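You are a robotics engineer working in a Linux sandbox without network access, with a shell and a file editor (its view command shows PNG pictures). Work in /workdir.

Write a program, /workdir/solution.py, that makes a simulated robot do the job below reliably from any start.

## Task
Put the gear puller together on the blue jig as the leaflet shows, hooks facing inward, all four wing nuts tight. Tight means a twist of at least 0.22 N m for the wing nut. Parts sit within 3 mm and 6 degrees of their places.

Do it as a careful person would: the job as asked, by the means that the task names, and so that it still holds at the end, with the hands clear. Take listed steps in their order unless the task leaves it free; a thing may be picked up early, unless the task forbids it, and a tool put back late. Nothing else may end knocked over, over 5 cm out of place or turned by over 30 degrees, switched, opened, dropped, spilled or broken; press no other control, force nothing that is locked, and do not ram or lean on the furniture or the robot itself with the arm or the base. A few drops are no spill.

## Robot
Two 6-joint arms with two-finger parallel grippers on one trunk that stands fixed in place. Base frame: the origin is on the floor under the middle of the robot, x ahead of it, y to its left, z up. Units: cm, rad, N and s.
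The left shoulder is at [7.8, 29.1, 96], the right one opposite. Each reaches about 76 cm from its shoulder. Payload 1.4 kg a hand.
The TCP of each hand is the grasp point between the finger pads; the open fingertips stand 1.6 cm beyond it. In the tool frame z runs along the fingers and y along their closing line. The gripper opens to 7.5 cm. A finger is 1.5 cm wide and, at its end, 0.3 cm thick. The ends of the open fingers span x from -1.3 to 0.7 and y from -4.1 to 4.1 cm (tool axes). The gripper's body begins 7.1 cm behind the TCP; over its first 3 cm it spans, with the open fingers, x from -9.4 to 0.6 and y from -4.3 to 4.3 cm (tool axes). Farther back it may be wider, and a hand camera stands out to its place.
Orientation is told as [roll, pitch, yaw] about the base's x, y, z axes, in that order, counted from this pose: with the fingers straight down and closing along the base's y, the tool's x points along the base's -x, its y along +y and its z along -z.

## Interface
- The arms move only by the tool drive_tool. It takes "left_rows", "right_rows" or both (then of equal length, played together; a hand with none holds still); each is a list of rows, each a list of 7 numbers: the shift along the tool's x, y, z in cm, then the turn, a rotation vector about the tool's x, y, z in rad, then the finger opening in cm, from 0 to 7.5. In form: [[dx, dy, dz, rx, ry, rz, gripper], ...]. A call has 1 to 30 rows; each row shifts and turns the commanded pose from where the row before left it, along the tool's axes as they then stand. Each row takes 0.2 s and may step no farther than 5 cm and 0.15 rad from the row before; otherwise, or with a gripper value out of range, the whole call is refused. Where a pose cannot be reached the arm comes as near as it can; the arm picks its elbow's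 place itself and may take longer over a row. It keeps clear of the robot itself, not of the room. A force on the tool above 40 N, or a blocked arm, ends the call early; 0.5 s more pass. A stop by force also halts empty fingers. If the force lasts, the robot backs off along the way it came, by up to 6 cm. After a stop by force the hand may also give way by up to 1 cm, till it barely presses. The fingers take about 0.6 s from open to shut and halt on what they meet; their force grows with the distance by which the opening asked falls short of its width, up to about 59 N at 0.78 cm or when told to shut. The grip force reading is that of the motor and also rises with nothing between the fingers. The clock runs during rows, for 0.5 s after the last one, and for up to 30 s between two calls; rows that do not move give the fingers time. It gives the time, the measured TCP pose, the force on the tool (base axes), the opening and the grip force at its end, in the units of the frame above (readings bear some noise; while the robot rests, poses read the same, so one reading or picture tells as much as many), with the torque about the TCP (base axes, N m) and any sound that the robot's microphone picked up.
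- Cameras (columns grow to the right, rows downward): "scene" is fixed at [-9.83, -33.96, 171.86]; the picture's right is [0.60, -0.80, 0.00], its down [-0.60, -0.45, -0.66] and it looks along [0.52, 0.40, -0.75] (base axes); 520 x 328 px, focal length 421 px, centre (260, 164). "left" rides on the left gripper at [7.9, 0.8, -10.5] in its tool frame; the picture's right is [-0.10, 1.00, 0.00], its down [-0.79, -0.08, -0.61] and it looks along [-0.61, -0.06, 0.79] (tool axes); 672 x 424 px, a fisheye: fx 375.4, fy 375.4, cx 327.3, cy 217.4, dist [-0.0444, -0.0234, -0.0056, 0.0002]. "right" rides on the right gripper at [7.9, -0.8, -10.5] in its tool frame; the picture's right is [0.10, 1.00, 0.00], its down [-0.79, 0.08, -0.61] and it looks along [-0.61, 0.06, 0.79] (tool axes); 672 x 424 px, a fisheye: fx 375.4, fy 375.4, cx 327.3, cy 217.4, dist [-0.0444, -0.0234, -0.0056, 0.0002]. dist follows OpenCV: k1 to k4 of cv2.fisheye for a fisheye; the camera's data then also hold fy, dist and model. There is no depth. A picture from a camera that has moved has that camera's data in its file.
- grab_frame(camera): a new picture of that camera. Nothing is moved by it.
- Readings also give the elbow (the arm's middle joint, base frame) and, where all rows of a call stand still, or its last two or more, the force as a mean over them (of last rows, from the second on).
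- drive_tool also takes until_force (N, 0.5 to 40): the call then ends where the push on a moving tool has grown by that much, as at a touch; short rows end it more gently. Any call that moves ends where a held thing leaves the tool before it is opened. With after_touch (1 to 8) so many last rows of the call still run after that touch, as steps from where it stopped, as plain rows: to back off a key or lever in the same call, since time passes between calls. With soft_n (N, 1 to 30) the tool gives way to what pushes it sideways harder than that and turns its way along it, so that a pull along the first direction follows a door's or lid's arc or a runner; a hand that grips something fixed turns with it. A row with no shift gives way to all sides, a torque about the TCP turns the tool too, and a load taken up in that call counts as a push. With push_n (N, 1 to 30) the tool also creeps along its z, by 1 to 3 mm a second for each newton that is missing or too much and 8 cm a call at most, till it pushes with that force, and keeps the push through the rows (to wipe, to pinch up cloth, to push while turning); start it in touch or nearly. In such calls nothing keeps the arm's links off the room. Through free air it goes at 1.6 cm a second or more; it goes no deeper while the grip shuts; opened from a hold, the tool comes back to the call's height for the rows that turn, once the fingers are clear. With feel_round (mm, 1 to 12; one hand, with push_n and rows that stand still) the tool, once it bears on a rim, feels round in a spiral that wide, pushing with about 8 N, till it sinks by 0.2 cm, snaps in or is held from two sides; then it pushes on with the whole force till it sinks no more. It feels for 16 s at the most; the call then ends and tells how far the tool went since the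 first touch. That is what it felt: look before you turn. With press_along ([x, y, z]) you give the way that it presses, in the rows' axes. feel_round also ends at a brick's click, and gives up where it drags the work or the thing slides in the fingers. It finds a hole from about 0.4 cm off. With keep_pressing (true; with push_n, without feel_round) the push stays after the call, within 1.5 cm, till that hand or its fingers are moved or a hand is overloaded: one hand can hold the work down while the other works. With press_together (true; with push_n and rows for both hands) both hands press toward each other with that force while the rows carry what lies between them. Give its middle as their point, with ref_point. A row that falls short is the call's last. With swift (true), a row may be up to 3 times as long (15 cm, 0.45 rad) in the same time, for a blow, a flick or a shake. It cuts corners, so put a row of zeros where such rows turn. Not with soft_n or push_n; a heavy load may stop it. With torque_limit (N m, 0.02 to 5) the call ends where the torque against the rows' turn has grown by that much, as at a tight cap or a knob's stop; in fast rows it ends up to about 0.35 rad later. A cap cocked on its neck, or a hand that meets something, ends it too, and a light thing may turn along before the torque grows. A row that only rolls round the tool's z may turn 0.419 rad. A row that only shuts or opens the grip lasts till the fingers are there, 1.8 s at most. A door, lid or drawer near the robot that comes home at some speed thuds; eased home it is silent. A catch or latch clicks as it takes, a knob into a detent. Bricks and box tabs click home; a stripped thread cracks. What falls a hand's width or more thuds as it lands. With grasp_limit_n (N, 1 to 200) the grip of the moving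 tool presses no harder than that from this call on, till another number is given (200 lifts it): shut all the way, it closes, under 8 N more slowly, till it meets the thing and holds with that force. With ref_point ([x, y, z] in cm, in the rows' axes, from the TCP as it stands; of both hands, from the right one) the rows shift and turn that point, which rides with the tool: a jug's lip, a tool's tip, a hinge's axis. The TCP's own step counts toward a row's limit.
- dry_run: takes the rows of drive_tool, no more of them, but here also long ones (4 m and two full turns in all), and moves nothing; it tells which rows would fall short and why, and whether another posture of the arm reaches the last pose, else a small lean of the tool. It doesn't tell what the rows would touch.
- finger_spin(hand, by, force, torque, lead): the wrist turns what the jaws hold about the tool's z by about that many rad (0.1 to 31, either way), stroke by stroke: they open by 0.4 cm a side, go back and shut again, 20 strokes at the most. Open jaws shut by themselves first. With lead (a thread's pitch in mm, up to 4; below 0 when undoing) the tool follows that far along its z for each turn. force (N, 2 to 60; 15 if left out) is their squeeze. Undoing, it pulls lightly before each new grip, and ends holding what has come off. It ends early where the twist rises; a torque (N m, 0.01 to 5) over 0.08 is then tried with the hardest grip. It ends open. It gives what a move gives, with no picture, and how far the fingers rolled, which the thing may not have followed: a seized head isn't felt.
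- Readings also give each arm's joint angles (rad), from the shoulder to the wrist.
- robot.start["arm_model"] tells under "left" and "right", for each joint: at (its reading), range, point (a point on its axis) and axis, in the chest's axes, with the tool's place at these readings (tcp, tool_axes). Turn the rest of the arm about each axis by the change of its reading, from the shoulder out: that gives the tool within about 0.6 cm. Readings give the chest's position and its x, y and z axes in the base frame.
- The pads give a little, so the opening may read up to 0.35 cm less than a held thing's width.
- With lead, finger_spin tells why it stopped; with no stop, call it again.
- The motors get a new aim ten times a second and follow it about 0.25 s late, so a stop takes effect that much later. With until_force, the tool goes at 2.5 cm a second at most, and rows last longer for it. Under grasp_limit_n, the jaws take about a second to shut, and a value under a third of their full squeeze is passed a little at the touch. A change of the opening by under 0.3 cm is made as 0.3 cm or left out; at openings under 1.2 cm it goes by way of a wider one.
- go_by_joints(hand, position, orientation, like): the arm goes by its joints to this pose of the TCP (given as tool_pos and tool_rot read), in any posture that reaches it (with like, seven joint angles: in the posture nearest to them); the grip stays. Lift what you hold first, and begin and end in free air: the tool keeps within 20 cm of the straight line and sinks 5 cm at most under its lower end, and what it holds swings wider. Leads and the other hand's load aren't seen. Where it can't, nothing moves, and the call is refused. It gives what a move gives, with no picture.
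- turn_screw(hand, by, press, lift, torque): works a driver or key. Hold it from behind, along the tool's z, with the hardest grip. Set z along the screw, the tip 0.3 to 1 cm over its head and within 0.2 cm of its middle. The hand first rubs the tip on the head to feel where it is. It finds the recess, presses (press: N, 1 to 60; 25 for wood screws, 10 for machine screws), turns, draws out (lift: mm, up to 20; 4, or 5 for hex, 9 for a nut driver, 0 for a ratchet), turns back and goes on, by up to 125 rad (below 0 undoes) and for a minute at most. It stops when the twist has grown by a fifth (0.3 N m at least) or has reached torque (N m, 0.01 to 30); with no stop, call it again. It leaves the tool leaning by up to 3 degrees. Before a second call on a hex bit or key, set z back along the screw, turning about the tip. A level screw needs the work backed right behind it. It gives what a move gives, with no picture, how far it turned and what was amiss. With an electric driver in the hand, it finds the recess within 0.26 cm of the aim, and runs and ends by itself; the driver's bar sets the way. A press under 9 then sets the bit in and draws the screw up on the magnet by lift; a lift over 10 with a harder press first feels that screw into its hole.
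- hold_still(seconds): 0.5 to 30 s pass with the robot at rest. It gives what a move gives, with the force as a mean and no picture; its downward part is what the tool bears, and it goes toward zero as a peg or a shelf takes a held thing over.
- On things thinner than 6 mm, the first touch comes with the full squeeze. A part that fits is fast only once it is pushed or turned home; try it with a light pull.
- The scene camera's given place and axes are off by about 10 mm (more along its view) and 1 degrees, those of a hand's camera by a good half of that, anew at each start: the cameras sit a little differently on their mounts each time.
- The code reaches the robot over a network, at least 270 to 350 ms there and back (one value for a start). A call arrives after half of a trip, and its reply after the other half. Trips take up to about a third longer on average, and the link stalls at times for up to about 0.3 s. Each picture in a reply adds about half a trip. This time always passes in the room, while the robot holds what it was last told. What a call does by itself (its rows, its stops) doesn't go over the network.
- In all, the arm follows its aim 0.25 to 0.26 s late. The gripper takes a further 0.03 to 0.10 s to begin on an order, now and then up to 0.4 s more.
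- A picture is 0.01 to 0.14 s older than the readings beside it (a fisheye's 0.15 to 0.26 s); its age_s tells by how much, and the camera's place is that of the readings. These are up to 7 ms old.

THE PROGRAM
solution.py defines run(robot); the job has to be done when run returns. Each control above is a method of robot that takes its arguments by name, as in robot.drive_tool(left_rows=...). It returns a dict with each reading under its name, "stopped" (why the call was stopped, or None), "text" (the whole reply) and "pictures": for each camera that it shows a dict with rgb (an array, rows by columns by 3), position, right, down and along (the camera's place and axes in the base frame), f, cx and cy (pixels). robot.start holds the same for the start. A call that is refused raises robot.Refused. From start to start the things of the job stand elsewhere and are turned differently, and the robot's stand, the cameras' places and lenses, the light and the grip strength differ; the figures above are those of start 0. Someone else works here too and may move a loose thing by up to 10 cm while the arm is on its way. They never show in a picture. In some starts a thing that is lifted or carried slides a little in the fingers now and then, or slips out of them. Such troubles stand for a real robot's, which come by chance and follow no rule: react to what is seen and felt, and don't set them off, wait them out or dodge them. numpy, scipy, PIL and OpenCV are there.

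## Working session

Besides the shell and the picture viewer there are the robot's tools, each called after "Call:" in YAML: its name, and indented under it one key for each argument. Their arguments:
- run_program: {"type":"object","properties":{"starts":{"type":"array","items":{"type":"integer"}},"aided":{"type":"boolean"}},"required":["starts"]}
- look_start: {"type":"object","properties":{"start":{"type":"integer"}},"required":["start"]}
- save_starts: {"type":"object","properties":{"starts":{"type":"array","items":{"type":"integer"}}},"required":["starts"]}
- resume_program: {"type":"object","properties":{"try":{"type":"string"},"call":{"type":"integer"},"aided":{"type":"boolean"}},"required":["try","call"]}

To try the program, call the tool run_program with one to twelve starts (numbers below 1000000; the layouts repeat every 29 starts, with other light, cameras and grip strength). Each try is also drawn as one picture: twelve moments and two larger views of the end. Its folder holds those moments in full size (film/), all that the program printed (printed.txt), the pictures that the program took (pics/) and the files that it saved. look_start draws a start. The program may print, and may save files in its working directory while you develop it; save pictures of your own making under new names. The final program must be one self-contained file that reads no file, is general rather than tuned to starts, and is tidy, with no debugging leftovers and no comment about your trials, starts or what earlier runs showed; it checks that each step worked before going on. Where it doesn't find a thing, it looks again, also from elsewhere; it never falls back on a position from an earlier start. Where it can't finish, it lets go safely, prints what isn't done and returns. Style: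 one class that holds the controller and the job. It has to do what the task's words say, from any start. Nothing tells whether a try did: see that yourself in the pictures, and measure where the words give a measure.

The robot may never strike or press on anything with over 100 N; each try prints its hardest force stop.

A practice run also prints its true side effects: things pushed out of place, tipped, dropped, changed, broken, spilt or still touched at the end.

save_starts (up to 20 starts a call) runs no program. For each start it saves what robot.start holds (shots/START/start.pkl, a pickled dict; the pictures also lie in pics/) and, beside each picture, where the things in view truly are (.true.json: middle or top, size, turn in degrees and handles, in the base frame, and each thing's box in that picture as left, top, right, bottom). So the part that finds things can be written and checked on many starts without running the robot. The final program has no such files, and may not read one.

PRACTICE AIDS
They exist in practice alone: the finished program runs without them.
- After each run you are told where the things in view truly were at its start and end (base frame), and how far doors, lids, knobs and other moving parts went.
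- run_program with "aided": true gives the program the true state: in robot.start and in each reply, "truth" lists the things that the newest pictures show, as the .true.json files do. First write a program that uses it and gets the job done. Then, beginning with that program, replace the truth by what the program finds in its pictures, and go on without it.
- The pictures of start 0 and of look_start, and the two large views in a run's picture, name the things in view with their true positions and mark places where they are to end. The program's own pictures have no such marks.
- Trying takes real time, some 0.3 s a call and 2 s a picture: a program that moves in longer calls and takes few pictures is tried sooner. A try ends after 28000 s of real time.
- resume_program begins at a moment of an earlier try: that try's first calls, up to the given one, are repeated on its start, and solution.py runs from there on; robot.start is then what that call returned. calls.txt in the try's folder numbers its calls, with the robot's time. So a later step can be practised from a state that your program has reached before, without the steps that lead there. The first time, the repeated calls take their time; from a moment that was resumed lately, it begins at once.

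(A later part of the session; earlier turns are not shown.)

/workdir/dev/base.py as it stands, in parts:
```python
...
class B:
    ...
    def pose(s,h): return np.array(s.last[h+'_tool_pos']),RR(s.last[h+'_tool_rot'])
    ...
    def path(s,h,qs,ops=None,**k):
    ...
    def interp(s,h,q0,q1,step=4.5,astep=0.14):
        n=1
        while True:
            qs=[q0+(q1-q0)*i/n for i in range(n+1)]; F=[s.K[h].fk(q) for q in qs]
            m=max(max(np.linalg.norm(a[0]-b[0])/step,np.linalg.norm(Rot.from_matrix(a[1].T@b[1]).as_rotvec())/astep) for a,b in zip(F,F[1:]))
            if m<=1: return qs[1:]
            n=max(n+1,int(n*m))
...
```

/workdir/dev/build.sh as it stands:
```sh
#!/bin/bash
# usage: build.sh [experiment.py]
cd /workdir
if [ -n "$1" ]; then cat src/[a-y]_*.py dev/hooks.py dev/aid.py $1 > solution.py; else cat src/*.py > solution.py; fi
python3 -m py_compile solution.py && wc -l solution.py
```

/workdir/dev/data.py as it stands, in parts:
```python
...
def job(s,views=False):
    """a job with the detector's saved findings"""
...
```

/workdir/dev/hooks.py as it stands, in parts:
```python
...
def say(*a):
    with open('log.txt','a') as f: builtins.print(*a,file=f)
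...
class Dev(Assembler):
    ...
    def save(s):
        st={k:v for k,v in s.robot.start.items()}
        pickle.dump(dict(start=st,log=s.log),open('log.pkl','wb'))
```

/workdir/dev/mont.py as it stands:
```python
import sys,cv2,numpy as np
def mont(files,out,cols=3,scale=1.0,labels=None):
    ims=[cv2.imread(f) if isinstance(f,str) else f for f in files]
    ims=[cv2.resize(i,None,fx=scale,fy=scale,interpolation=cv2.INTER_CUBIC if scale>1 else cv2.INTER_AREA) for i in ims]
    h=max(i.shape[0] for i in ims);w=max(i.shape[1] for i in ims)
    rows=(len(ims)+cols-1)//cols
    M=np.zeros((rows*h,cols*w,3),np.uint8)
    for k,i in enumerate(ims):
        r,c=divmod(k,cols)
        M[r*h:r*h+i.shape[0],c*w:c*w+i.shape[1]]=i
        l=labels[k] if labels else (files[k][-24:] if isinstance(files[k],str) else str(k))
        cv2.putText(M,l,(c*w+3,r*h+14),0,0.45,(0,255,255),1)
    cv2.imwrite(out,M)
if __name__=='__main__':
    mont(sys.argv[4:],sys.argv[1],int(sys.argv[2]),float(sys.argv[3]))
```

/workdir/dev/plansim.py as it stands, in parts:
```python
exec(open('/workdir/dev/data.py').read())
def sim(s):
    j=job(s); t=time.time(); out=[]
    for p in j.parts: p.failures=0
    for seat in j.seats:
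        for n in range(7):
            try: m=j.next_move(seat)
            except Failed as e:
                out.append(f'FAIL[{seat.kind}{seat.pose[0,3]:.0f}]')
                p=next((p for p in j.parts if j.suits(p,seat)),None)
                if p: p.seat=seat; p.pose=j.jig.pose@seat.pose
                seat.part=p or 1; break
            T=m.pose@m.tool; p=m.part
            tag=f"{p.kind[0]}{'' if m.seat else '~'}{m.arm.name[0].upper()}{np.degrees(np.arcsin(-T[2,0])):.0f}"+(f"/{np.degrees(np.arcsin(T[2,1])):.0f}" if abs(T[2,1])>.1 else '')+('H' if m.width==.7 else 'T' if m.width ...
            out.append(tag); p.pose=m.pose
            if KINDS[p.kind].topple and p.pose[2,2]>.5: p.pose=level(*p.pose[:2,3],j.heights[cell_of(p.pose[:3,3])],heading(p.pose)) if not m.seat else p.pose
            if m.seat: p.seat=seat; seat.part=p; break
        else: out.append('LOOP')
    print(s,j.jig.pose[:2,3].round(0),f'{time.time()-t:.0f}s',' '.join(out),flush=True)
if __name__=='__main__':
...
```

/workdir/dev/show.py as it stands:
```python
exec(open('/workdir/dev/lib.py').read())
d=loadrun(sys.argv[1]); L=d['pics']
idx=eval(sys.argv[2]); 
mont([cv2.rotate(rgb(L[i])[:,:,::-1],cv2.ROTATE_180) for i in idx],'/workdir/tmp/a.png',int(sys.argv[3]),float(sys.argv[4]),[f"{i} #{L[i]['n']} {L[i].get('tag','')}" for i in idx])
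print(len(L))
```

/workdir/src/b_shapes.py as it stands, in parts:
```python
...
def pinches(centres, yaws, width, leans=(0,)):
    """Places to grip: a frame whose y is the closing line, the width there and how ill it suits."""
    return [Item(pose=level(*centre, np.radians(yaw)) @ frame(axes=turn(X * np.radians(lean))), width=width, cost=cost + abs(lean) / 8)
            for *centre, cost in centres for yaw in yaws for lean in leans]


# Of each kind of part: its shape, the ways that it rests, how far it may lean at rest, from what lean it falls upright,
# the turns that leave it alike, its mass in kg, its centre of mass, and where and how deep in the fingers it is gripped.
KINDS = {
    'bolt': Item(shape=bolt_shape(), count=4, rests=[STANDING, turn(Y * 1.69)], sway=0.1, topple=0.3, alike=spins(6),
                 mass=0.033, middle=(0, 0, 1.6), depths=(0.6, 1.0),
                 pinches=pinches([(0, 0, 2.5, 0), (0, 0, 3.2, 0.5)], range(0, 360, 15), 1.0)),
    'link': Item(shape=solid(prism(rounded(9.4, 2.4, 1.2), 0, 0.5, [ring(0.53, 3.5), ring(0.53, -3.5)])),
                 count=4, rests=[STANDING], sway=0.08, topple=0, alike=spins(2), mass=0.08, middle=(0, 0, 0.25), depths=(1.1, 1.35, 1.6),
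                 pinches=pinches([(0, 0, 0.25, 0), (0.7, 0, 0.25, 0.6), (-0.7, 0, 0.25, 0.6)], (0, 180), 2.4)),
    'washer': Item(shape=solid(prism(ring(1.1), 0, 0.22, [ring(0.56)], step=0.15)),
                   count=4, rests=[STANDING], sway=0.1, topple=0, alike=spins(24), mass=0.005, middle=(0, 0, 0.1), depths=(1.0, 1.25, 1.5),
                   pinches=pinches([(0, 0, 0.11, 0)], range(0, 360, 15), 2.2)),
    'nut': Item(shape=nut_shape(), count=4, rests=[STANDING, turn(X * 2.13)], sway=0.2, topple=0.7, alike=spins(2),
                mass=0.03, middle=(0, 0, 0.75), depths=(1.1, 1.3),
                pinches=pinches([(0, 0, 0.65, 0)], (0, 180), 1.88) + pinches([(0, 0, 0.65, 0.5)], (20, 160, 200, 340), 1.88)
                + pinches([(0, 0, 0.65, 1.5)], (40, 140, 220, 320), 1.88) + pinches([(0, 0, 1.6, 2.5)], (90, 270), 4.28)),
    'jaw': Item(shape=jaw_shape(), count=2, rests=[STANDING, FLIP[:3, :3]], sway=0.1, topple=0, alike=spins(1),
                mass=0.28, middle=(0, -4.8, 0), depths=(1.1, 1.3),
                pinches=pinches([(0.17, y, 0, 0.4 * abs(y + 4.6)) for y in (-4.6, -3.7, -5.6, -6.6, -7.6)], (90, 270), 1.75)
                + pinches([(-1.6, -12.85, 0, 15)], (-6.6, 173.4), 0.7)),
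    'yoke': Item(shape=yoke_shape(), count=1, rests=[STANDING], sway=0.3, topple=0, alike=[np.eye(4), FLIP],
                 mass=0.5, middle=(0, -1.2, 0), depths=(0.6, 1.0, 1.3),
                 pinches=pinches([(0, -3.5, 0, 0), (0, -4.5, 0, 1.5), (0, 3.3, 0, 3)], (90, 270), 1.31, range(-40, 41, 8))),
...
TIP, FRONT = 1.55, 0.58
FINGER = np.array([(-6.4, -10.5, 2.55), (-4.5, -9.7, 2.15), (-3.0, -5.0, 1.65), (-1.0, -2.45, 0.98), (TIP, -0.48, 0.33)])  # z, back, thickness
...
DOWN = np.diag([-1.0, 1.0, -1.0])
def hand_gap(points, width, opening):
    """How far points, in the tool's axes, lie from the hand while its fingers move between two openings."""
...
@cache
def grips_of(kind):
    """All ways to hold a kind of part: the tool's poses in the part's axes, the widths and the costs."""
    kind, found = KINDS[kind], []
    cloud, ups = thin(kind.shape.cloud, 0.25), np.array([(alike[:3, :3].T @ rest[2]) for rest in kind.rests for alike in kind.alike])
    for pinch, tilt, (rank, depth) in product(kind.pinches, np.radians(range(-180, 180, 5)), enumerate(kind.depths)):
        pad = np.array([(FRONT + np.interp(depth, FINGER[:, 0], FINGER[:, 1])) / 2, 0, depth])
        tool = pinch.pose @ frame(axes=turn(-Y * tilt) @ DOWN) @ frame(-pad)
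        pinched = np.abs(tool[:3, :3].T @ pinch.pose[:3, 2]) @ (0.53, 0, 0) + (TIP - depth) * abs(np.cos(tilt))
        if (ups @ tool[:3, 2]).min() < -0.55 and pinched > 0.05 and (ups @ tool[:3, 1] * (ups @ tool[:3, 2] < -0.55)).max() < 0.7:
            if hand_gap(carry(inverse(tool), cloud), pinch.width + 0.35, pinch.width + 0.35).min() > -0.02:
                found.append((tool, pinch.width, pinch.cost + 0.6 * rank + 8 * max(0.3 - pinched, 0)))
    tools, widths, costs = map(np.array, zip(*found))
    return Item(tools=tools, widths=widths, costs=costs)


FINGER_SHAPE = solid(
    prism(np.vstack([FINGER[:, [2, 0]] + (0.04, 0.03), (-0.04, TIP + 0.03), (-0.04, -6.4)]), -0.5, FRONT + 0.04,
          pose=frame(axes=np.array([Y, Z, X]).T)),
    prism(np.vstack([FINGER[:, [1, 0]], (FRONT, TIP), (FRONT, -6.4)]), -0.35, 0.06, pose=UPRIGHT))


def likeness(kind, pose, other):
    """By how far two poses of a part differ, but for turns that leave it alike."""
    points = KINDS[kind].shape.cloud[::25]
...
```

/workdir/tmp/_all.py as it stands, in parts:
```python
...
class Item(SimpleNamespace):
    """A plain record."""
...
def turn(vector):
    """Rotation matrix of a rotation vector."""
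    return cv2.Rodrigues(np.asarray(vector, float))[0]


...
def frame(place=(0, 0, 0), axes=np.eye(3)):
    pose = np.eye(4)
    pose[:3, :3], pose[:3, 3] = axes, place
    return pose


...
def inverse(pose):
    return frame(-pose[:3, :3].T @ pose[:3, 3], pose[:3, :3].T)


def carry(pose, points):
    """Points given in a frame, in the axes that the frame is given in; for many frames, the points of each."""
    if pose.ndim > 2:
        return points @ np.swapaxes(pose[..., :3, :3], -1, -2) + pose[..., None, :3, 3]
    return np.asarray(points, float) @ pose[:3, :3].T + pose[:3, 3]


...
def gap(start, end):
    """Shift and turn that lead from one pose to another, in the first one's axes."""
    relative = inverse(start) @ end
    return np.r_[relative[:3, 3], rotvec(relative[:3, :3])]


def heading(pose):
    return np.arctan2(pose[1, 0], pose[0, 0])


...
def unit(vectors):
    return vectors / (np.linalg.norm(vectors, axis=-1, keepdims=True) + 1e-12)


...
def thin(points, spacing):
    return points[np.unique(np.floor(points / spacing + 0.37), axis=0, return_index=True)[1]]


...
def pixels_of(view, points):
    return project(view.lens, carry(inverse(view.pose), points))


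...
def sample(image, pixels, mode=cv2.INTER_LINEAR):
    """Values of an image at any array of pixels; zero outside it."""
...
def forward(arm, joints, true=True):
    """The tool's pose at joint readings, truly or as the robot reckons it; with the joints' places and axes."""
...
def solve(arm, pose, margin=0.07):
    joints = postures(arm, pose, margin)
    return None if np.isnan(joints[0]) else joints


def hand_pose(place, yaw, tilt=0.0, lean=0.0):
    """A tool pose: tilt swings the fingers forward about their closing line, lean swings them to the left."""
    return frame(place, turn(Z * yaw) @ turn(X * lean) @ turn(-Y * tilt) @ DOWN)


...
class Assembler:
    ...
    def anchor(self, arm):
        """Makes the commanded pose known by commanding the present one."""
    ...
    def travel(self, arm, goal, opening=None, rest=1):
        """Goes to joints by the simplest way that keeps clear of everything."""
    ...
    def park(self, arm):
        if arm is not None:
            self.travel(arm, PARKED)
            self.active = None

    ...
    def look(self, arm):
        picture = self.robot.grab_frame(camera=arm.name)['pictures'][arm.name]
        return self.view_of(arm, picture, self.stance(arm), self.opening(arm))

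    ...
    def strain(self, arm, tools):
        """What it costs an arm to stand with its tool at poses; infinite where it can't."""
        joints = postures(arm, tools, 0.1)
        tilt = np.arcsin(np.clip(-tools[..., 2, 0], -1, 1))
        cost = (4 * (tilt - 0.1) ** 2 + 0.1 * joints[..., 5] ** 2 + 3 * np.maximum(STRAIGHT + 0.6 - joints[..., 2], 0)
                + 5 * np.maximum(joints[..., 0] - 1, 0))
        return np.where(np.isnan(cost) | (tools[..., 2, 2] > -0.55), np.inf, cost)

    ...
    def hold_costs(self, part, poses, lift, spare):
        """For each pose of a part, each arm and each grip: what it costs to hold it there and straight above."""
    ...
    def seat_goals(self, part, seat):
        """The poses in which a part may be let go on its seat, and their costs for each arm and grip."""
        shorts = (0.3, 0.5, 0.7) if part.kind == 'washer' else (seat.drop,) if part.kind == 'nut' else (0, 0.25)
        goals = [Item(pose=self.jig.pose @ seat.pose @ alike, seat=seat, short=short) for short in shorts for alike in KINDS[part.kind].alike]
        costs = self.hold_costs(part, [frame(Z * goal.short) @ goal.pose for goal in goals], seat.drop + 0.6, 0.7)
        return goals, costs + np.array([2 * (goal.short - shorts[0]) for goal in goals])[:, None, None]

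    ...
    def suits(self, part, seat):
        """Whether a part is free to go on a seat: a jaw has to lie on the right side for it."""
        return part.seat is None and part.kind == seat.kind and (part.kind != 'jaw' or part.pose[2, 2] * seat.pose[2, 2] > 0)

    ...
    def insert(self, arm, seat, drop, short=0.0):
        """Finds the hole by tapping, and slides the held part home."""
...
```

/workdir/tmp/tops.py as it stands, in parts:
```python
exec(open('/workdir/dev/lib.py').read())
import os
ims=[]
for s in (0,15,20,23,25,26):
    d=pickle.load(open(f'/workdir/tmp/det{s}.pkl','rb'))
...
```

```bash
cd /workdir; export OMP_NUM_THREADS=1; python3 - <<'E'
s=open('src/b_shapes.py').read()
a=s.index("@cache\ndef grips_of"); b=s.index("FINGER_SHAPE =")
s=s[:a]+'''@cache
def grips_of(kind):
    """All ways to hold a kind of part: the tool's poses in the part's axes, the widths and the costs."""
    kind, found = KINDS[kind], []
    cloud, zs = thin(kind.shape.cloud, 0.25), np.linspace(-2, TIP, 143)
    pad = np.vstack([np.c_[np.interp(zs, FINGER[:, 0], FINGER[:, 1]), 0 * zs, zs], np.c_[0 * zs + FRONT, 0 * zs, zs],
                     np.linspace((FINGER[-1, 1], 0, TIP), (FRONT, 0, TIP), 40)])
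    for rest, pinch, tilt, (rank, depth) in product(kind.rests, kind.pinches, np.radians(range(-45, 56, 5)), enumerate(kind.depths)):
        line, axes = pinch.pose[:3, 1], turn(-Y * tilt) @ DOWN
        if abs(rest[2] @ line) > (0.1 if kind.topple else 0.7):
            continue
        along = unit(np.cross(line, rest[2]))
        points = pad @ axes.T
        level_there = points[:, 2].min() + depth
        chord = points[points[:, 2] < level_there, 0]
        tool = frame(pinch.pose[:3, 3], np.c_[along, line, np.cross(along, line)]) @ frame((-(chord.min() + chord.max()) / 2, 0, -level_there), axes)
        if hand_gap(carry(inverse(tool), cloud), pinch.width + 0.35, pinch.width + 0.35).min() > -0.02:
            found.append((tool, pinch.width, pinch.cost + 0.8 * rank))
    tools, widths, costs = map(np.array, zip(*found))
    return Item(tools=tools, widths=widths, costs=costs)


'''+s[b:]
s=s.replace("topple=0.3,","topple=0.37,").replace("topple=0.7,","topple=0.77,")
s=s.replace("depths=(0.6, 1.0),","depths=(0.95, 0.48),").replace("depths=(1.1, 1.35, 1.6)","depths=(0.45, 0.21)").replace("depths=(1.0, 1.25, 1.5)","depths=(0.5, 0.28, 0.08)")
s=s.replace("middle=(0, 0, 0.75), depths=(1.1, 1.3)","middle=(0, 0, 0.75), depths=(0.5, 0.3)").replace("middle=(0, -4.8, 0), depths=(1.1, 1.3)","middle=(0, -4.8, 0), depths=(0.46, 0.28)").replace("depths=(0.6, 1.0, 1.3)","depths=(0.95, 0.55, 0.3)")
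s=s.replace("and where and how deep in the fingers it is gripped.","and where it is gripped and how far the fingers reach below that.")
open('src/b_shapes.py','w').write(s)
E
(python3 dev/plansim.py 3 4 8 10 13 > tmp/o1.txt &  python3 dev/plansim.py 15 19 21 23 25 27 > tmp/o2.txt; wait); cat tmp/o1.txt tmp/o2.txt
```

```text
{'bolt': 2160, 'link': 252, 'washer': 1512, 'nut': 436, 'jaw': 736, 'yoke': 2764} 1.4723842144012451
3 [48.  8.] 10s bL20 bR40 bR25 bR40 l~R15(5) lL15 lR20 yL20 jL30 jL5 l~R15(6) lL15 lR20 wL30 wR40 wR25 wR10 nL20 nL30 nR30 n~R-33T^(14) nR10
4 [47. 26.] 26s j~L15 bL10 b~R30 bL5 b~R45(6) bL5 b~R10^(44) b~R-38^(9) bL35 lL20 lL30 y~L11/40(10) yL15 jL10 jL5 lL40 l~R20(6) lL10 wL10 wL5 wL10 wL25 nL10 nL10 nL10 n~R-0 nL15
8 [56. 15.] 17s y~L10(5) bL30 bL20 bR50 b~L-38^(9) bL5 l~R30(7) lL35 lR45 yL20 FAIL[jaw8] jL5 l~R30(8) lL35 lR45 wL35 wL35 wL40 wR35 nL35 nL20 n~R5 nL5 nR40
10 [ 52. -11.] 11s bR40 bR20 bR5 bR5 l~R10(8) lL40 lR10 y~L10(5) yR-5 FAIL[jaw8] jL35 l~R15(8) lL40 lR25 wR25 wR25 wR10 wR5 nR25 nR30 nR5T nR30T
13 [41.  1.] 17s y~R15(6) n~R40 bR15 bR20 bR5 b~R53^(10) bR5 l~R5(6) lL10 lR5 yR15 jL25 jL5 l~R5(7) lL15 lR15 wR15 wR20 wR5 wR5 nL15 n~R5T^(46) n~R-20(8) nL-0 n~R-33T^(12) nR5 FAIL[nut-8]
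{'bolt': 2160, 'link': 252, 'washer': 1512, 'nut': 436, 'jaw': 736, 'yoke': 2764} 1.4980542659759521
15 [ 43. -20.] 14s j~R-5 bR5 bR-0 bR5 bR55(7) lR5 lR5 yL35 jR5 jR10 lR5 lR20 wR5 wR5 wR5 wR5 nR5 nR10 nR10 FAIL[nut-8]
19 [41. 30.] 8s bL-5 bL-15 bL40 bL20 lL5 lL10 yL-0(5) jL15 jL5 lL20 lL35 wL5 wL5 wL5 wL10 nL-0 nL10 nL40 n~R-33T^(13) nL20
21 [41. 31.] 7s bL10 bL5 bL40 bR45 lL5 lL10 yL30 jL5 jL5 lL20 lL30 wL5 wL5 wL5 wL10 nL15 nL25 FAIL[nut-4] FAIL[nut-8]
23 [42. 20.] 12s bL5 bL-10 bL5 bR25 lL20 lL30 yL25 jL5 jL-0 lL40 lR35 wL5 wL5 wL15 wL25 n~R5 nL10 n~R15 nL10 FAIL[nut-4] FAIL[nut-8]
25 [52. -9.] 10s bR25 bR25 bR10 l~R25(8) n~R5 FAIL[bolt-8] lL40 lR15 y~L29/-16(8) yR15 FAIL[jaw8] jL35 l~R20(8) lL40 lR25 wR30 wR25 wR10 wR5 nR30 nR30 nR10 nR10
27 [48. 16.] 10s bL15 bL30 bL5 bL20 lL45 lR30 yL30 jL-5 jL5 l~R20(6) lL10 lR35 wL15 wL25 wL35 wR25 nL15 nL25 nR45 n~R-33T^(13) nR30
```

```bash
cd /workdir; export OMP_NUM_THREADS=1; python3 - <<'E'
s=open('dev/plansim.py').read()
s=s.replace("""                p=next((p for p in j.parts if j.suits(p,seat)),None)""","""                for p in j.parts:
                    if j.suits(p,seat):
                        g=grips_of(p.kind); T=p.pose@g.tools; st=np.array([j.strain(a,T) for a in j.arms]); hc=j.hold_costs(p,[p.pose],2,1.2)
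                        out.append(f"<{p.pose[:3,3].round(1)} up{p.pose[2,2]:.2f} yaw{np.degrees(heading(p.pose)):.0f} reach{np.isfinite(st).sum(1)} ok{np.isfinite(hc).sum((0,2))} seat{np.isfinite(j.seat_goals(p,seat)[1]).sum((0,2))}>")
                p=next((p for p in j.parts if j.suits(p,seat)),None)""")
s=s.replace("' '.join(out),flush","' '.join(o for o in out if FULL or '(' in o or '<' in o or 'FAIL' in o or '~' in o),flush").replace("def sim(","import os\nFULL=os.environ.get('FULL')\ndef sim(")
open('dev/plansim.py','w').write(s)
E
(python3 dev/plansim.py 8 10 13 > tmp/o1.txt &  python3 dev/plansim.py 21 23 25 > tmp/o2.txt; wait); cat tmp/o1.txt tmp/o2.txt; python3 - <<'E'
import sys; sys.path.insert(0,'/workdir/dev')
from mont import mont; import cv2
S=(8,10,13,21,23,25)
mont([cv2.imread(f'/workdir/tmp/det{s}.png') for s in S],'/workdir/tmp/a.png',2,0.8,[str(s) for s in S])
E
```

```text
{'bolt': 2160, 'link': 252, 'washer': 1512, 'nut': 436, 'jaw': 736, 'yoke': 2764} 1.4211905002593994
8 [56. 15.] 16s y~L10(5) b~L-38^(9) l~R30(7) FAIL[jaw8] <[69.9 44.  75.8] up1.00 yaw99 reach[2 0] ok[0 0] seat[0 0]> l~R30(8) n~R5
10 [ 52. -11.] 11s l~R10(8) y~L10(5) FAIL[jaw8] <[44.3  7.4 74.6] up1.00 yaw87 reach[112  68] ok[92 47] seat[0 0]> l~R15(8)
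13 [41.  1.] 17s y~R15(6) n~R40 b~R53^(10) l~R5(6) l~R5(7) n~R5T^(46) n~R-20(8) n~R-33T^(12) FAIL[nut-8] <[ 23.4 -19.7  74.7] up0.69 yaw97 reach[122 156] ok[0 0] seat[264 258]>
{'bolt': 2160, 'link': 252, 'washer': 1512, 'nut': 436, 'jaw': 736, 'yoke': 2764} 1.4294135570526123
21 [41. 31.] 7s FAIL[nut-4] <[21.4 34.2 74. ] up1.00 yaw6 reach[149   6] ok[0 0] seat[372   0]> <[ 20.2 -11.5  74.1] up1.00 yaw-116 reach[158 176] ok[0 0] seat[372   0]> FAIL[nut-8] <[ 20.2 -11.5  74.1] up1.00 yaw-116 reach[158 176] ok[0 0] seat[320   8]>
23 [42. 20.] 12s n~R5 n~R15 FAIL[nut-4] <[30.8 17.4 74.6] up0.76 yaw-154 reach[137  96] ok[0 0] seat[368  20]> <[ 20.1 -20.7  74. ] up1.00 yaw-116 reach[104 179] ok[0 0] seat[368  20]> FAIL[nut-8] <[ 20.1 -20.7  74. ] up1.00 yaw-116 reach[104 179] ok[0 0] seat[344  67]>
25 [52. -9.] 11s l~R25(8) n~R5 FAIL[bolt-8] <[ 61.5 -54.9  74.9] up-0.12 yaw85 reach[0 0] ok[0 0] seat[ 3870 11737]> y~L29/-16(8) FAIL[jaw8] <[60.4  6.  75.7] up1.00 yaw6 reach[6 0] ok[0 0] seat[0 0]> l~R20(8)
```

View /workdir/tmp/a.png

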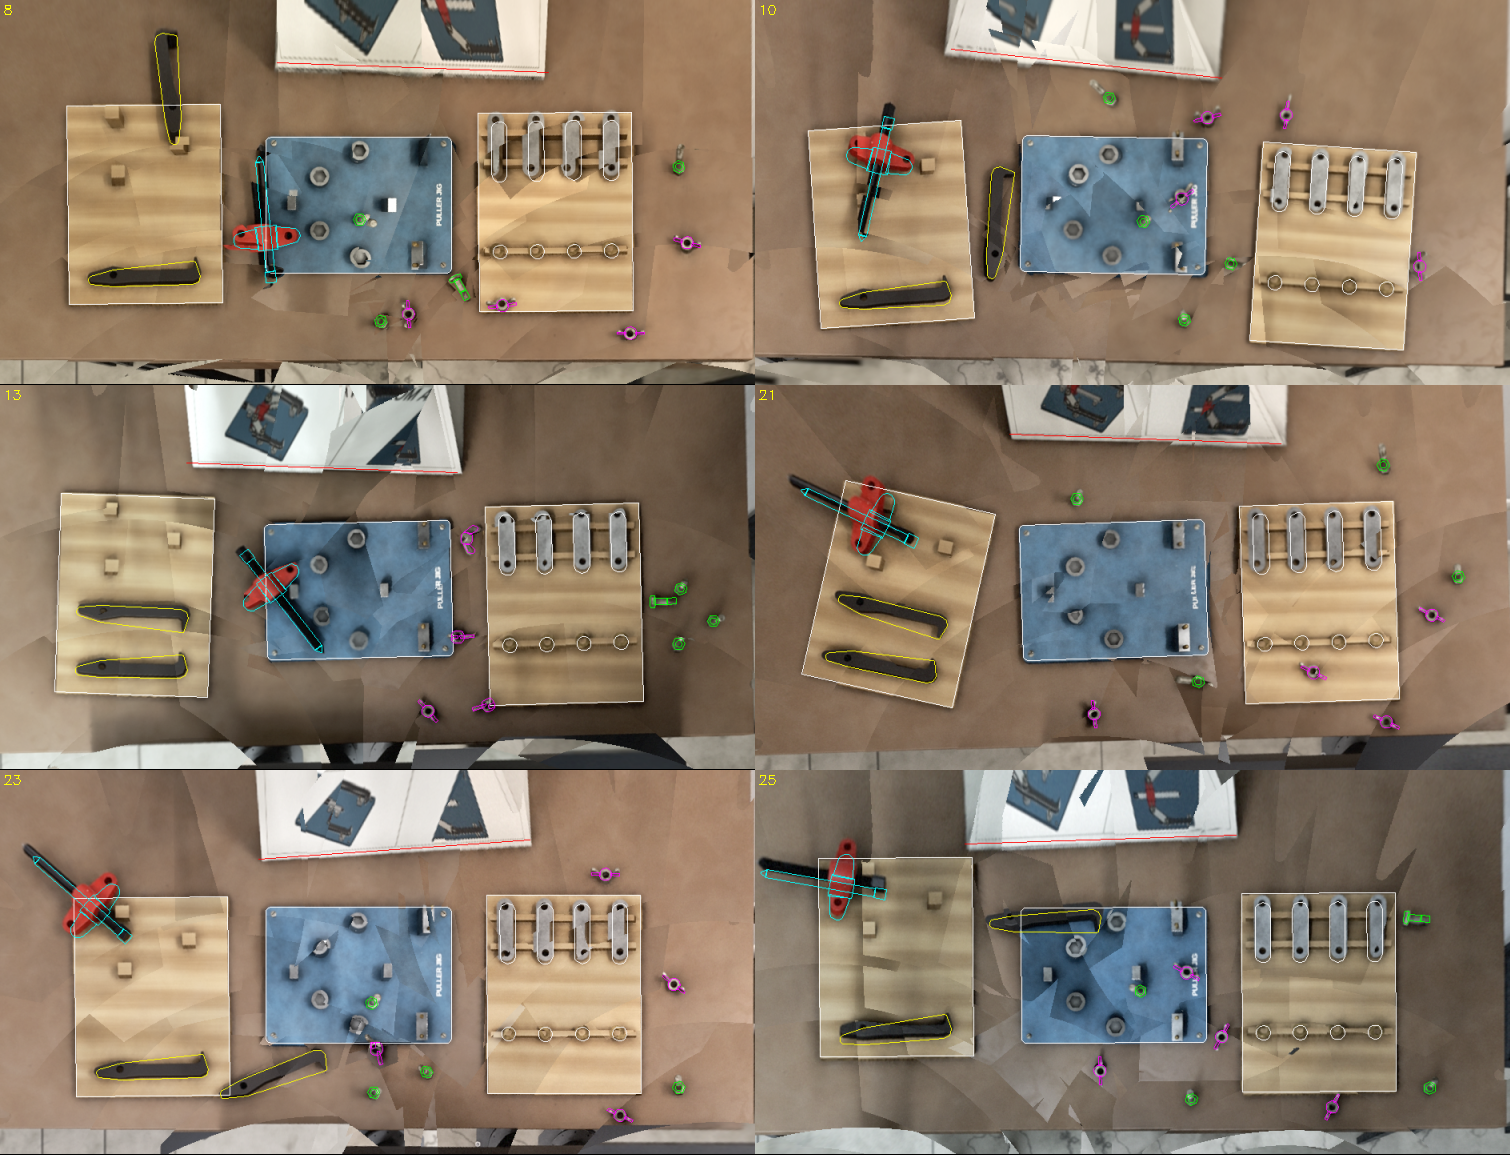

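```bash
cd /workdir; export OMP_NUM_THREADS=1; python3 - <<'E'
s=open('src/b_shapes.py').read()
s=s.replace("range(0, 360, 15), 1.0)),","range(0, 360, 15), 1.0) + pinches([(0, 0, 2, -8)], (0, 180), 3.97, (90,))),")
s=s.replace("+ pinches([(0, 0, 1.6, 2.5)], (90, 270), 4.28)),","+ pinches([(0, 0, 1.6, 2.5)], (90, 270), 4.28)\n                + pinches([(1.7, 0, 1.7, 8), (-1.7, 0, 1.7, 8)], (0, 180), 0.35)),")
s=s.replace("+ pinches([(-1.6, -12.85, 0, 15)], (-6.6, 173.4), 0.7)),","+ pinches([(0, 0.05, 0, 9)], (90, 270), 2.59) + pinches([(0.16, 2, 0, 12)], (84, 264), 1.95)\n                + pinches([(-1.85, -12.85, 0, 15)], (-6.6, 173.4), 0.85)),")
s=s.replace("(0.1 if kind.topple else 0.7)","(0.15 if kind.topple else 0.7)")
open('src/b_shapes.py','w').write(s)
E
cat > dev/e11.py <<'E'
def run(robot):
    j=Dev(robot)
    arm=j.arms[1]
    for a in j.arms: j.anchor(a); j.active=a; j.park(a)
    j.travel(arm,solve(arm,hand_pose((30,-20,90),0.3)))
    here=forward(arm,arm.aim,False)[0]
    first=True
    for yaw,tilt in ((0,0),(1.57,0),(0,-0.3)):
      for y in (-45,-38,-30,-22,-15,-8,0,8):
        out=[]
        for x in (22,20,18,16,14,12):
            a=hand_pose((28,y,77),yaw,tilt); b=hand_pose((x,y,76),yaw,tilt)
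            q=solve(arm,b,0.02)
            if q is None: out.append('ik'); continue
            r=robot.dry_run(right_rows=[[*gap(here,a).tolist(),3.0],[*gap(a,b).tolist(),3.0]])
            t=r['text']
            if first or ('robot' in t and len(out)<9 and y==-8): say(t[:400]); first=False
            out.append('X' if 'short' in t and 'no row' not in t.lower() and 'none' not in t.lower() else 'ok')
        say(yaw,tilt,y,out)
    j.travel(arm,solve(arm,hand_pose((36,-12,100),0.3,-0.6),0.0) if 0 else np.array([0.9,0.3,1.6,0.9,1.57,-1.9]))
    j.look(arm)
    j.save()
E
dev/build.sh dev/e11.py; (python3 dev/plansim.py 8 10 13 > tmp/o1.txt &  python3 dev/plansim.py 23 25 > tmp/o2.txt; wait); cat tmp/o1.txt tmp/o2.txt
```

```text
1624 solution.py
{'bolt': 2244, 'link': 252, 'washer': 1512, 'nut': 604, 'jaw': 1086, 'yoke': 2764} 1.588181734085083
8 [56. 15.] 19s y~L10(5) b~L-38^(9) l~R30(7) j~L45(32) jL40(17) l~R30(8) n~R5
10 [ 52. -11.] 12s l~R10(8) y~L10(5) j~L10(19) jR15(15) l~R15(8)
13 [41.  1.] 17s y~R15(6) n~R40 b~R53^(10) l~R5(6) l~R5(7) n~R5T^(46) n~R-20(8) n~R-33T^(12) FAIL[nut-8] <[ 23.4 -19.7  74.7] up0.69 yaw97 reach[166 225] ok[0 0] seat[360 344]>
{'bolt': 2244, 'link': 252, 'washer': 1512, 'nut': 604, 'jaw': 1086, 'yoke': 2764} 1.6024434566497803
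23 [42. 20.] 10s n~L-35(7) n~R5 n~R-5 FAIL[nut-8] <[ 20.1 -20.7  74. ] up1.00 yaw-116 reach[144 237] ok[0 0] seat[458  83]>
25 [52. -9.] 11s j~L45(31) l~R25(8) n~R5 FAIL[bolt-8] <[ 61.5 -54.9  74.9] up-0.12 yaw85 reach[0 0] ok[0 0] seat[ 3882 11773]> y~L29/-16(10) jR15(16) l~R20(8)
```

Call:
run_program:
  starts: [21]

```text
start 21: the program ran to its end; ended at 61 s after 141 calls; force stops 0; side effects: none; picture: runs/026_start21/film.png
truly, at the start (base frame, cm): puller yoke middle [54.6, 69.4, 76.6], turned 153.0 degrees; puller jaw middle [31.8, 66.4, 75.5], turned 166.0 degrees; puller jaw middle [38.9, 64.6, 75.5], turned -14.0 degrees; link bolt middle [56.4, 35.3, 76.0], turned 170.0 degrees; puller link middle [48.4, 6.7, 75.9], turned 0.0 degrees; brass washer middle [32.8, 6.7, 75.8], turned -90.0 degrees; link bolt middle [42.2, -23.8, 76.0], turned 129.0 degrees; puller link middle [48.4, 0.9, 75.9], turned 0.0 degrees; brass washer middle [32.8, 0.9, 75.8], turned -90.0 degrees; link bolt middle [27.2, 17.3, 76.0], turned -80.0 degrees; puller link middle [48.4, -4.9, 75.9], turned 0.0 degrees; brass washer middle [32.8, -4.9, 75.8], turned -90.0 degrees; link bolt middle [60.0, -12.7, 76.0], turned 126.0 degrees; puller link middle [48.4, -10.7, 75.9], turned 0.0 degrees; brass washer middle [32.8, -10.7, 75.8], turned -90.0 degrees; wing nut middle [20.1, -12.0, 75.1], turned -118.0 degrees
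truly, at the end (base frame, cm): puller yoke middle [54.6, 69.4, 76.6], turned 153.0 degrees; puller jaw middle [31.8, 66.4, 75.5], turned 166.0 degrees; puller jaw middle [38.9, 64.6, 75.5], turned -14.0 degrees; link bolt middle [56.4, 35.3, 76.0], turned 170.0 degrees; puller link middle [48.4, 6.7, 75.9], turned 0.0 degrees; brass washer middle [32.8, 6.7, 75.8], turned -90.0 degrees; link bolt middle [42.2, -23.8, 76.0], turned 129.0 degrees; puller link middle [48.4, 0.9, 75.9], turned 0.0 degrees; brass washer middle [32.8, 0.9, 75.8], turned -90.0 degrees; link bolt middle [27.2, 17.3, 76.0], turned -80.0 degrees; puller link middle [48.4, -4.9, 75.9], turned 0.0 degrees; brass washer middle [32.8, -4.9, 75.8], turned -90.0 degrees; link bolt middle [60.0, -12.7, 76.0], turned 126.0 degrees; puller link middle [48.4, -10.7, 75.9], turned 0.0 degrees; brass washer middle [32.8, -10.7, 75.8], turned -90.0 degrees; wing nut middle [20.1, -12.0, 75.1], turned -118.0 degrees
```

```bash
cd /workdir; cat runs/026_start21/log.txt | cut -c1-330; python3 dev/show.py 026_start21 "[0]" 1 1.3
```

```text
every row is in reach
0 0 -45 ['ok', 'ok', 'ok', 'X', 'X', 'X']
0 0 -38 ['ok', 'ok', 'X', 'X', 'X', 'X']
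0 0 -30 ['ok', 'X', 'X', 'X', 'X', 'X']
0 0 -22 ['ok', 'ok', 'X', 'X', 'X', 'X']
0 0 -15 ['ok', 'ok', 'ok', 'X', 'X', 'X']
right hand would fall short: row 2 (row 2: the arm would meet the robot's body; short by 1.0 cm and 0.0 rad; no clear posture reaches the last pose from here; it does with the tool turned by [0.0, 0.524, 0.0] rad about the base axes)
right hand would fall short: row 2 (row 2: the arm would meet the robot's body; short by 3.0 cm and 0.0 rad; no clear posture reaches the last pose from here)
right hand would fall short: row 2 (row 2: the arm would meet the robot's body; short by 5.1 cm and 0.0 rad; no clear posture reaches the last pose from here)
0 0 -8 ['ok', 'ok', 'ok', 'X', 'X', 'X']
0 0 0 ['ok', 'ok', 'ok', 'X', 'X', 'X']
0 0 8 ['ok', 'ok', 'ok', 'X', 'X', 'X']
1.57 0 -45 ['ik', 'ik', 'ik', 'ik', 'ik', 'ik']
1.57 0 -38 ['X', 'X', 'X', 'X', 'ik', 'ik']
1.57 0 -30 ['X', 'X', 'X', 'X', 'ik', 'ik']
1.57 0 -22 ['X', 'X', 'X', 'X', 'X', 'X']
1.57 0 -15 ['X', 'X', 'X', 'X', 'X', 'X']
right hand would fall short: row 2 (row 2: the arm would meet the robot's body; short by 0.7 cm and 0.0 rad; no clear posture reaches the last pose from here; it does with the tool turned by [-0.192, 0.192, 0.0] rad about the base axes)
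right hand would fall short: row 2 (row 2: the arm would meet the robot's body; short by 2.7 cm and 0.0 rad; no clear posture reaches the last pose from here; it does with the tool turned by [0.0, 0.524, 0.0] rad about the base axes)
right hand would fall short: row 2 (row 2: the arm would meet the robot's body; short by 4.7 cm and 0.0 rad; no clear posture reaches the last pose from here)
right hand would fall short: row 2 (row 2: the arm would meet the robot's body; short by 6.7 cm and 0.0 rad; no clear posture reaches the last pose from here)
right hand would fall short: row 2 (row 2: the arm would meet the robot's body; short by 8.7 cm and 0.0 rad; no clear posture reaches the last pose from here)
right hand would fall short: row 2 (row 2: the arm would meet the robot's body; short by 10.7 cm and 0.0 rad; no clear posture reaches the last pose from here)
1.57 0 -8 ['X', 'X', 'X', 'X', 'X', 'X']
1.57 0 0 ['X', 'X', 'X', 'X', 'X', 'X']
1.57 0 8 ['X', 'X', 'X', 'X', 'X', 'X']
0 -0.3 -45 ['ok', 'ok', 'ok', 'ok', 'X', 'X']
0 -0.3 -38 ['ok', 'ok', 'ok', 'ok', 'X', 'X']
0 -0.3 -30 ['ok', 'ok', 'ok', 'ok', 'X', 'X']
0 -0.3 -22 ['ok', 'ok', 'ok', 'ok', 'X', 'X']
0 -0.3 -15 ['ok', 'ok', 'ok', 'ok', 'X', 'X']
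right hand would fall short: row 2 (row 2: the arm would meet the robot's body; short by 2.0 cm and 0.0 rad; no clear posture reaches the last pose from here; it does with the tool turned by [0.0, 0.524, 0.0] rad about the base axes)
right hand would fall short: row 2 (row 2: the arm would meet the robot's body; short by 4.2 cm and 0.0 rad; no clear posture reaches the last pose from here)
0 -0.3 -8 ['ok', 'ok', 'ok', 'ok', 'X', 'X']
0 -0.3 0 ['ok', 'ok', 'ok', 'ok', 'X', 'X']
0 -0.3 8 ['ok', 'ok', 'ok', 'ok', 'X', 'X']
1
```

View /workdir/runs/026_start21/film.png

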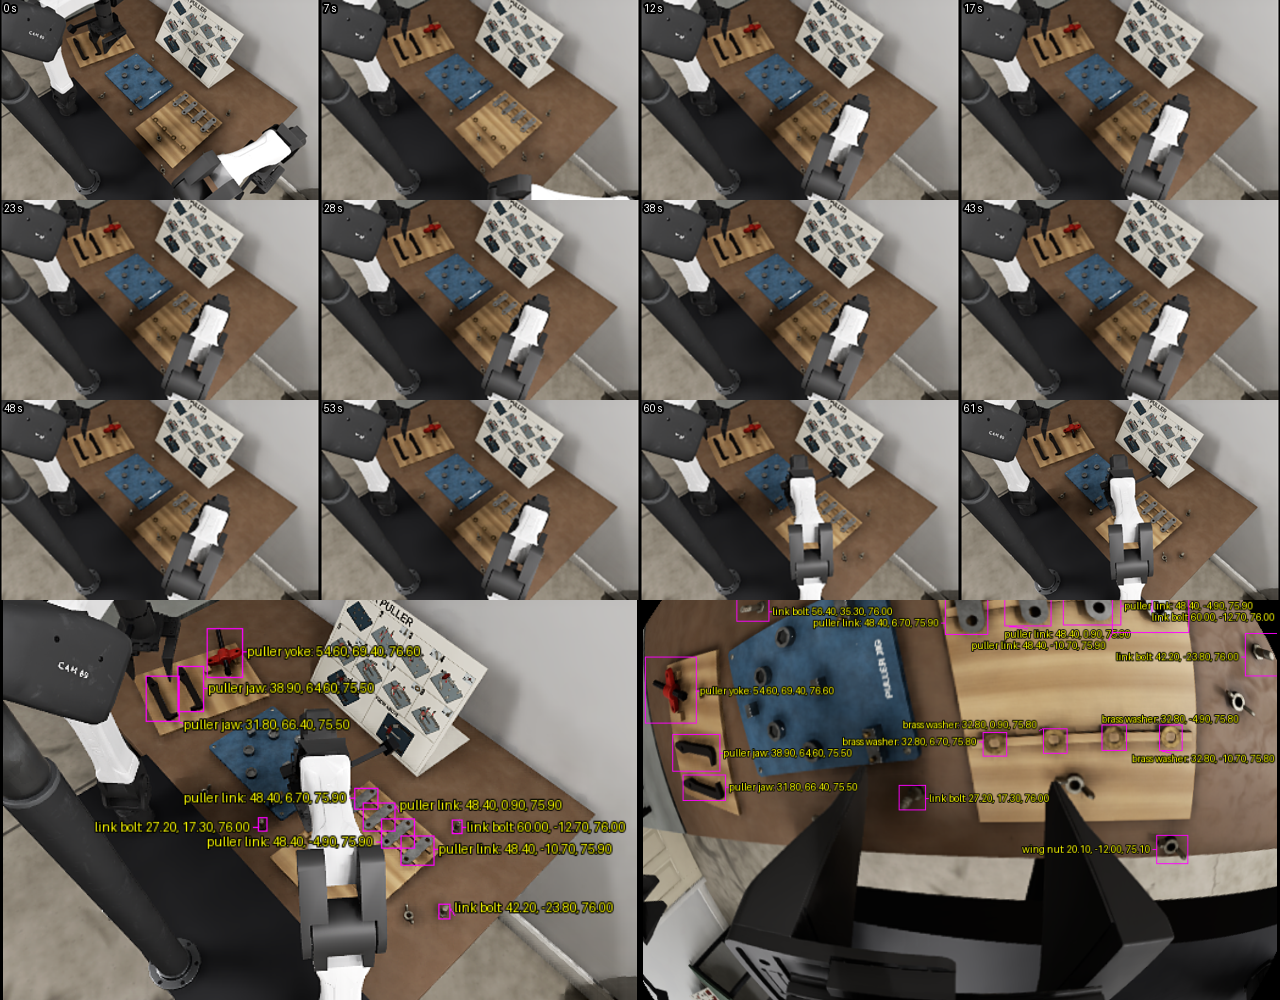

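```bash
cd /workdir; export OMP_NUM_THREADS=1; cat > tmp/t.py <<'E'
exec(open('/workdir/dev/data.py').read())
ims=[]
for s in (21,20,23):
    j,V=job(s,True)
    for v in V:
        at=pixels_of(v,np.array([[15,v.arm.foot[1]*0.4,84.]]))
        if sample(v.usable,at,cv2.INTER_NEAREST)[0] and np.linalg.norm(v.pose[:3,3]-(15,v.arm.foot[1]*0.4,84))<35 and len(ims)<6:
            im=np.clip(255*(v.raw[:,:,::-1]/255)**0.55,0,255).astype(np.uint8).copy()
            for x,z,c in ((14,86,(0,255,0)),(14,80,(0,0,255)),(14,74,(255,0,0))):
                for u in pixels_of(v,np.linspace((x,-45,z),(x,45,z),60)): cv2.circle(im,tuple(int(k) for k in u),1,c,-1)
            ims.append(cv2.rotate(im,cv2.ROTATE_180)); print(s,v.pose[:3,3])
mont(ims,'/workdir/tmp/a.png',2,1,None)
E
python3 tmp/t.py
```

```text
21 [ 14.782 -26.471 102.17 ]
21 [ 12.902  30.875 102.108]
20 [ 39.938  12.383 102.041]
20 [ 18.504 -26.735 104.298]
20 [ 12.564 -22.942 106.971]
20 [ 18.791  26.328 104.562]
```

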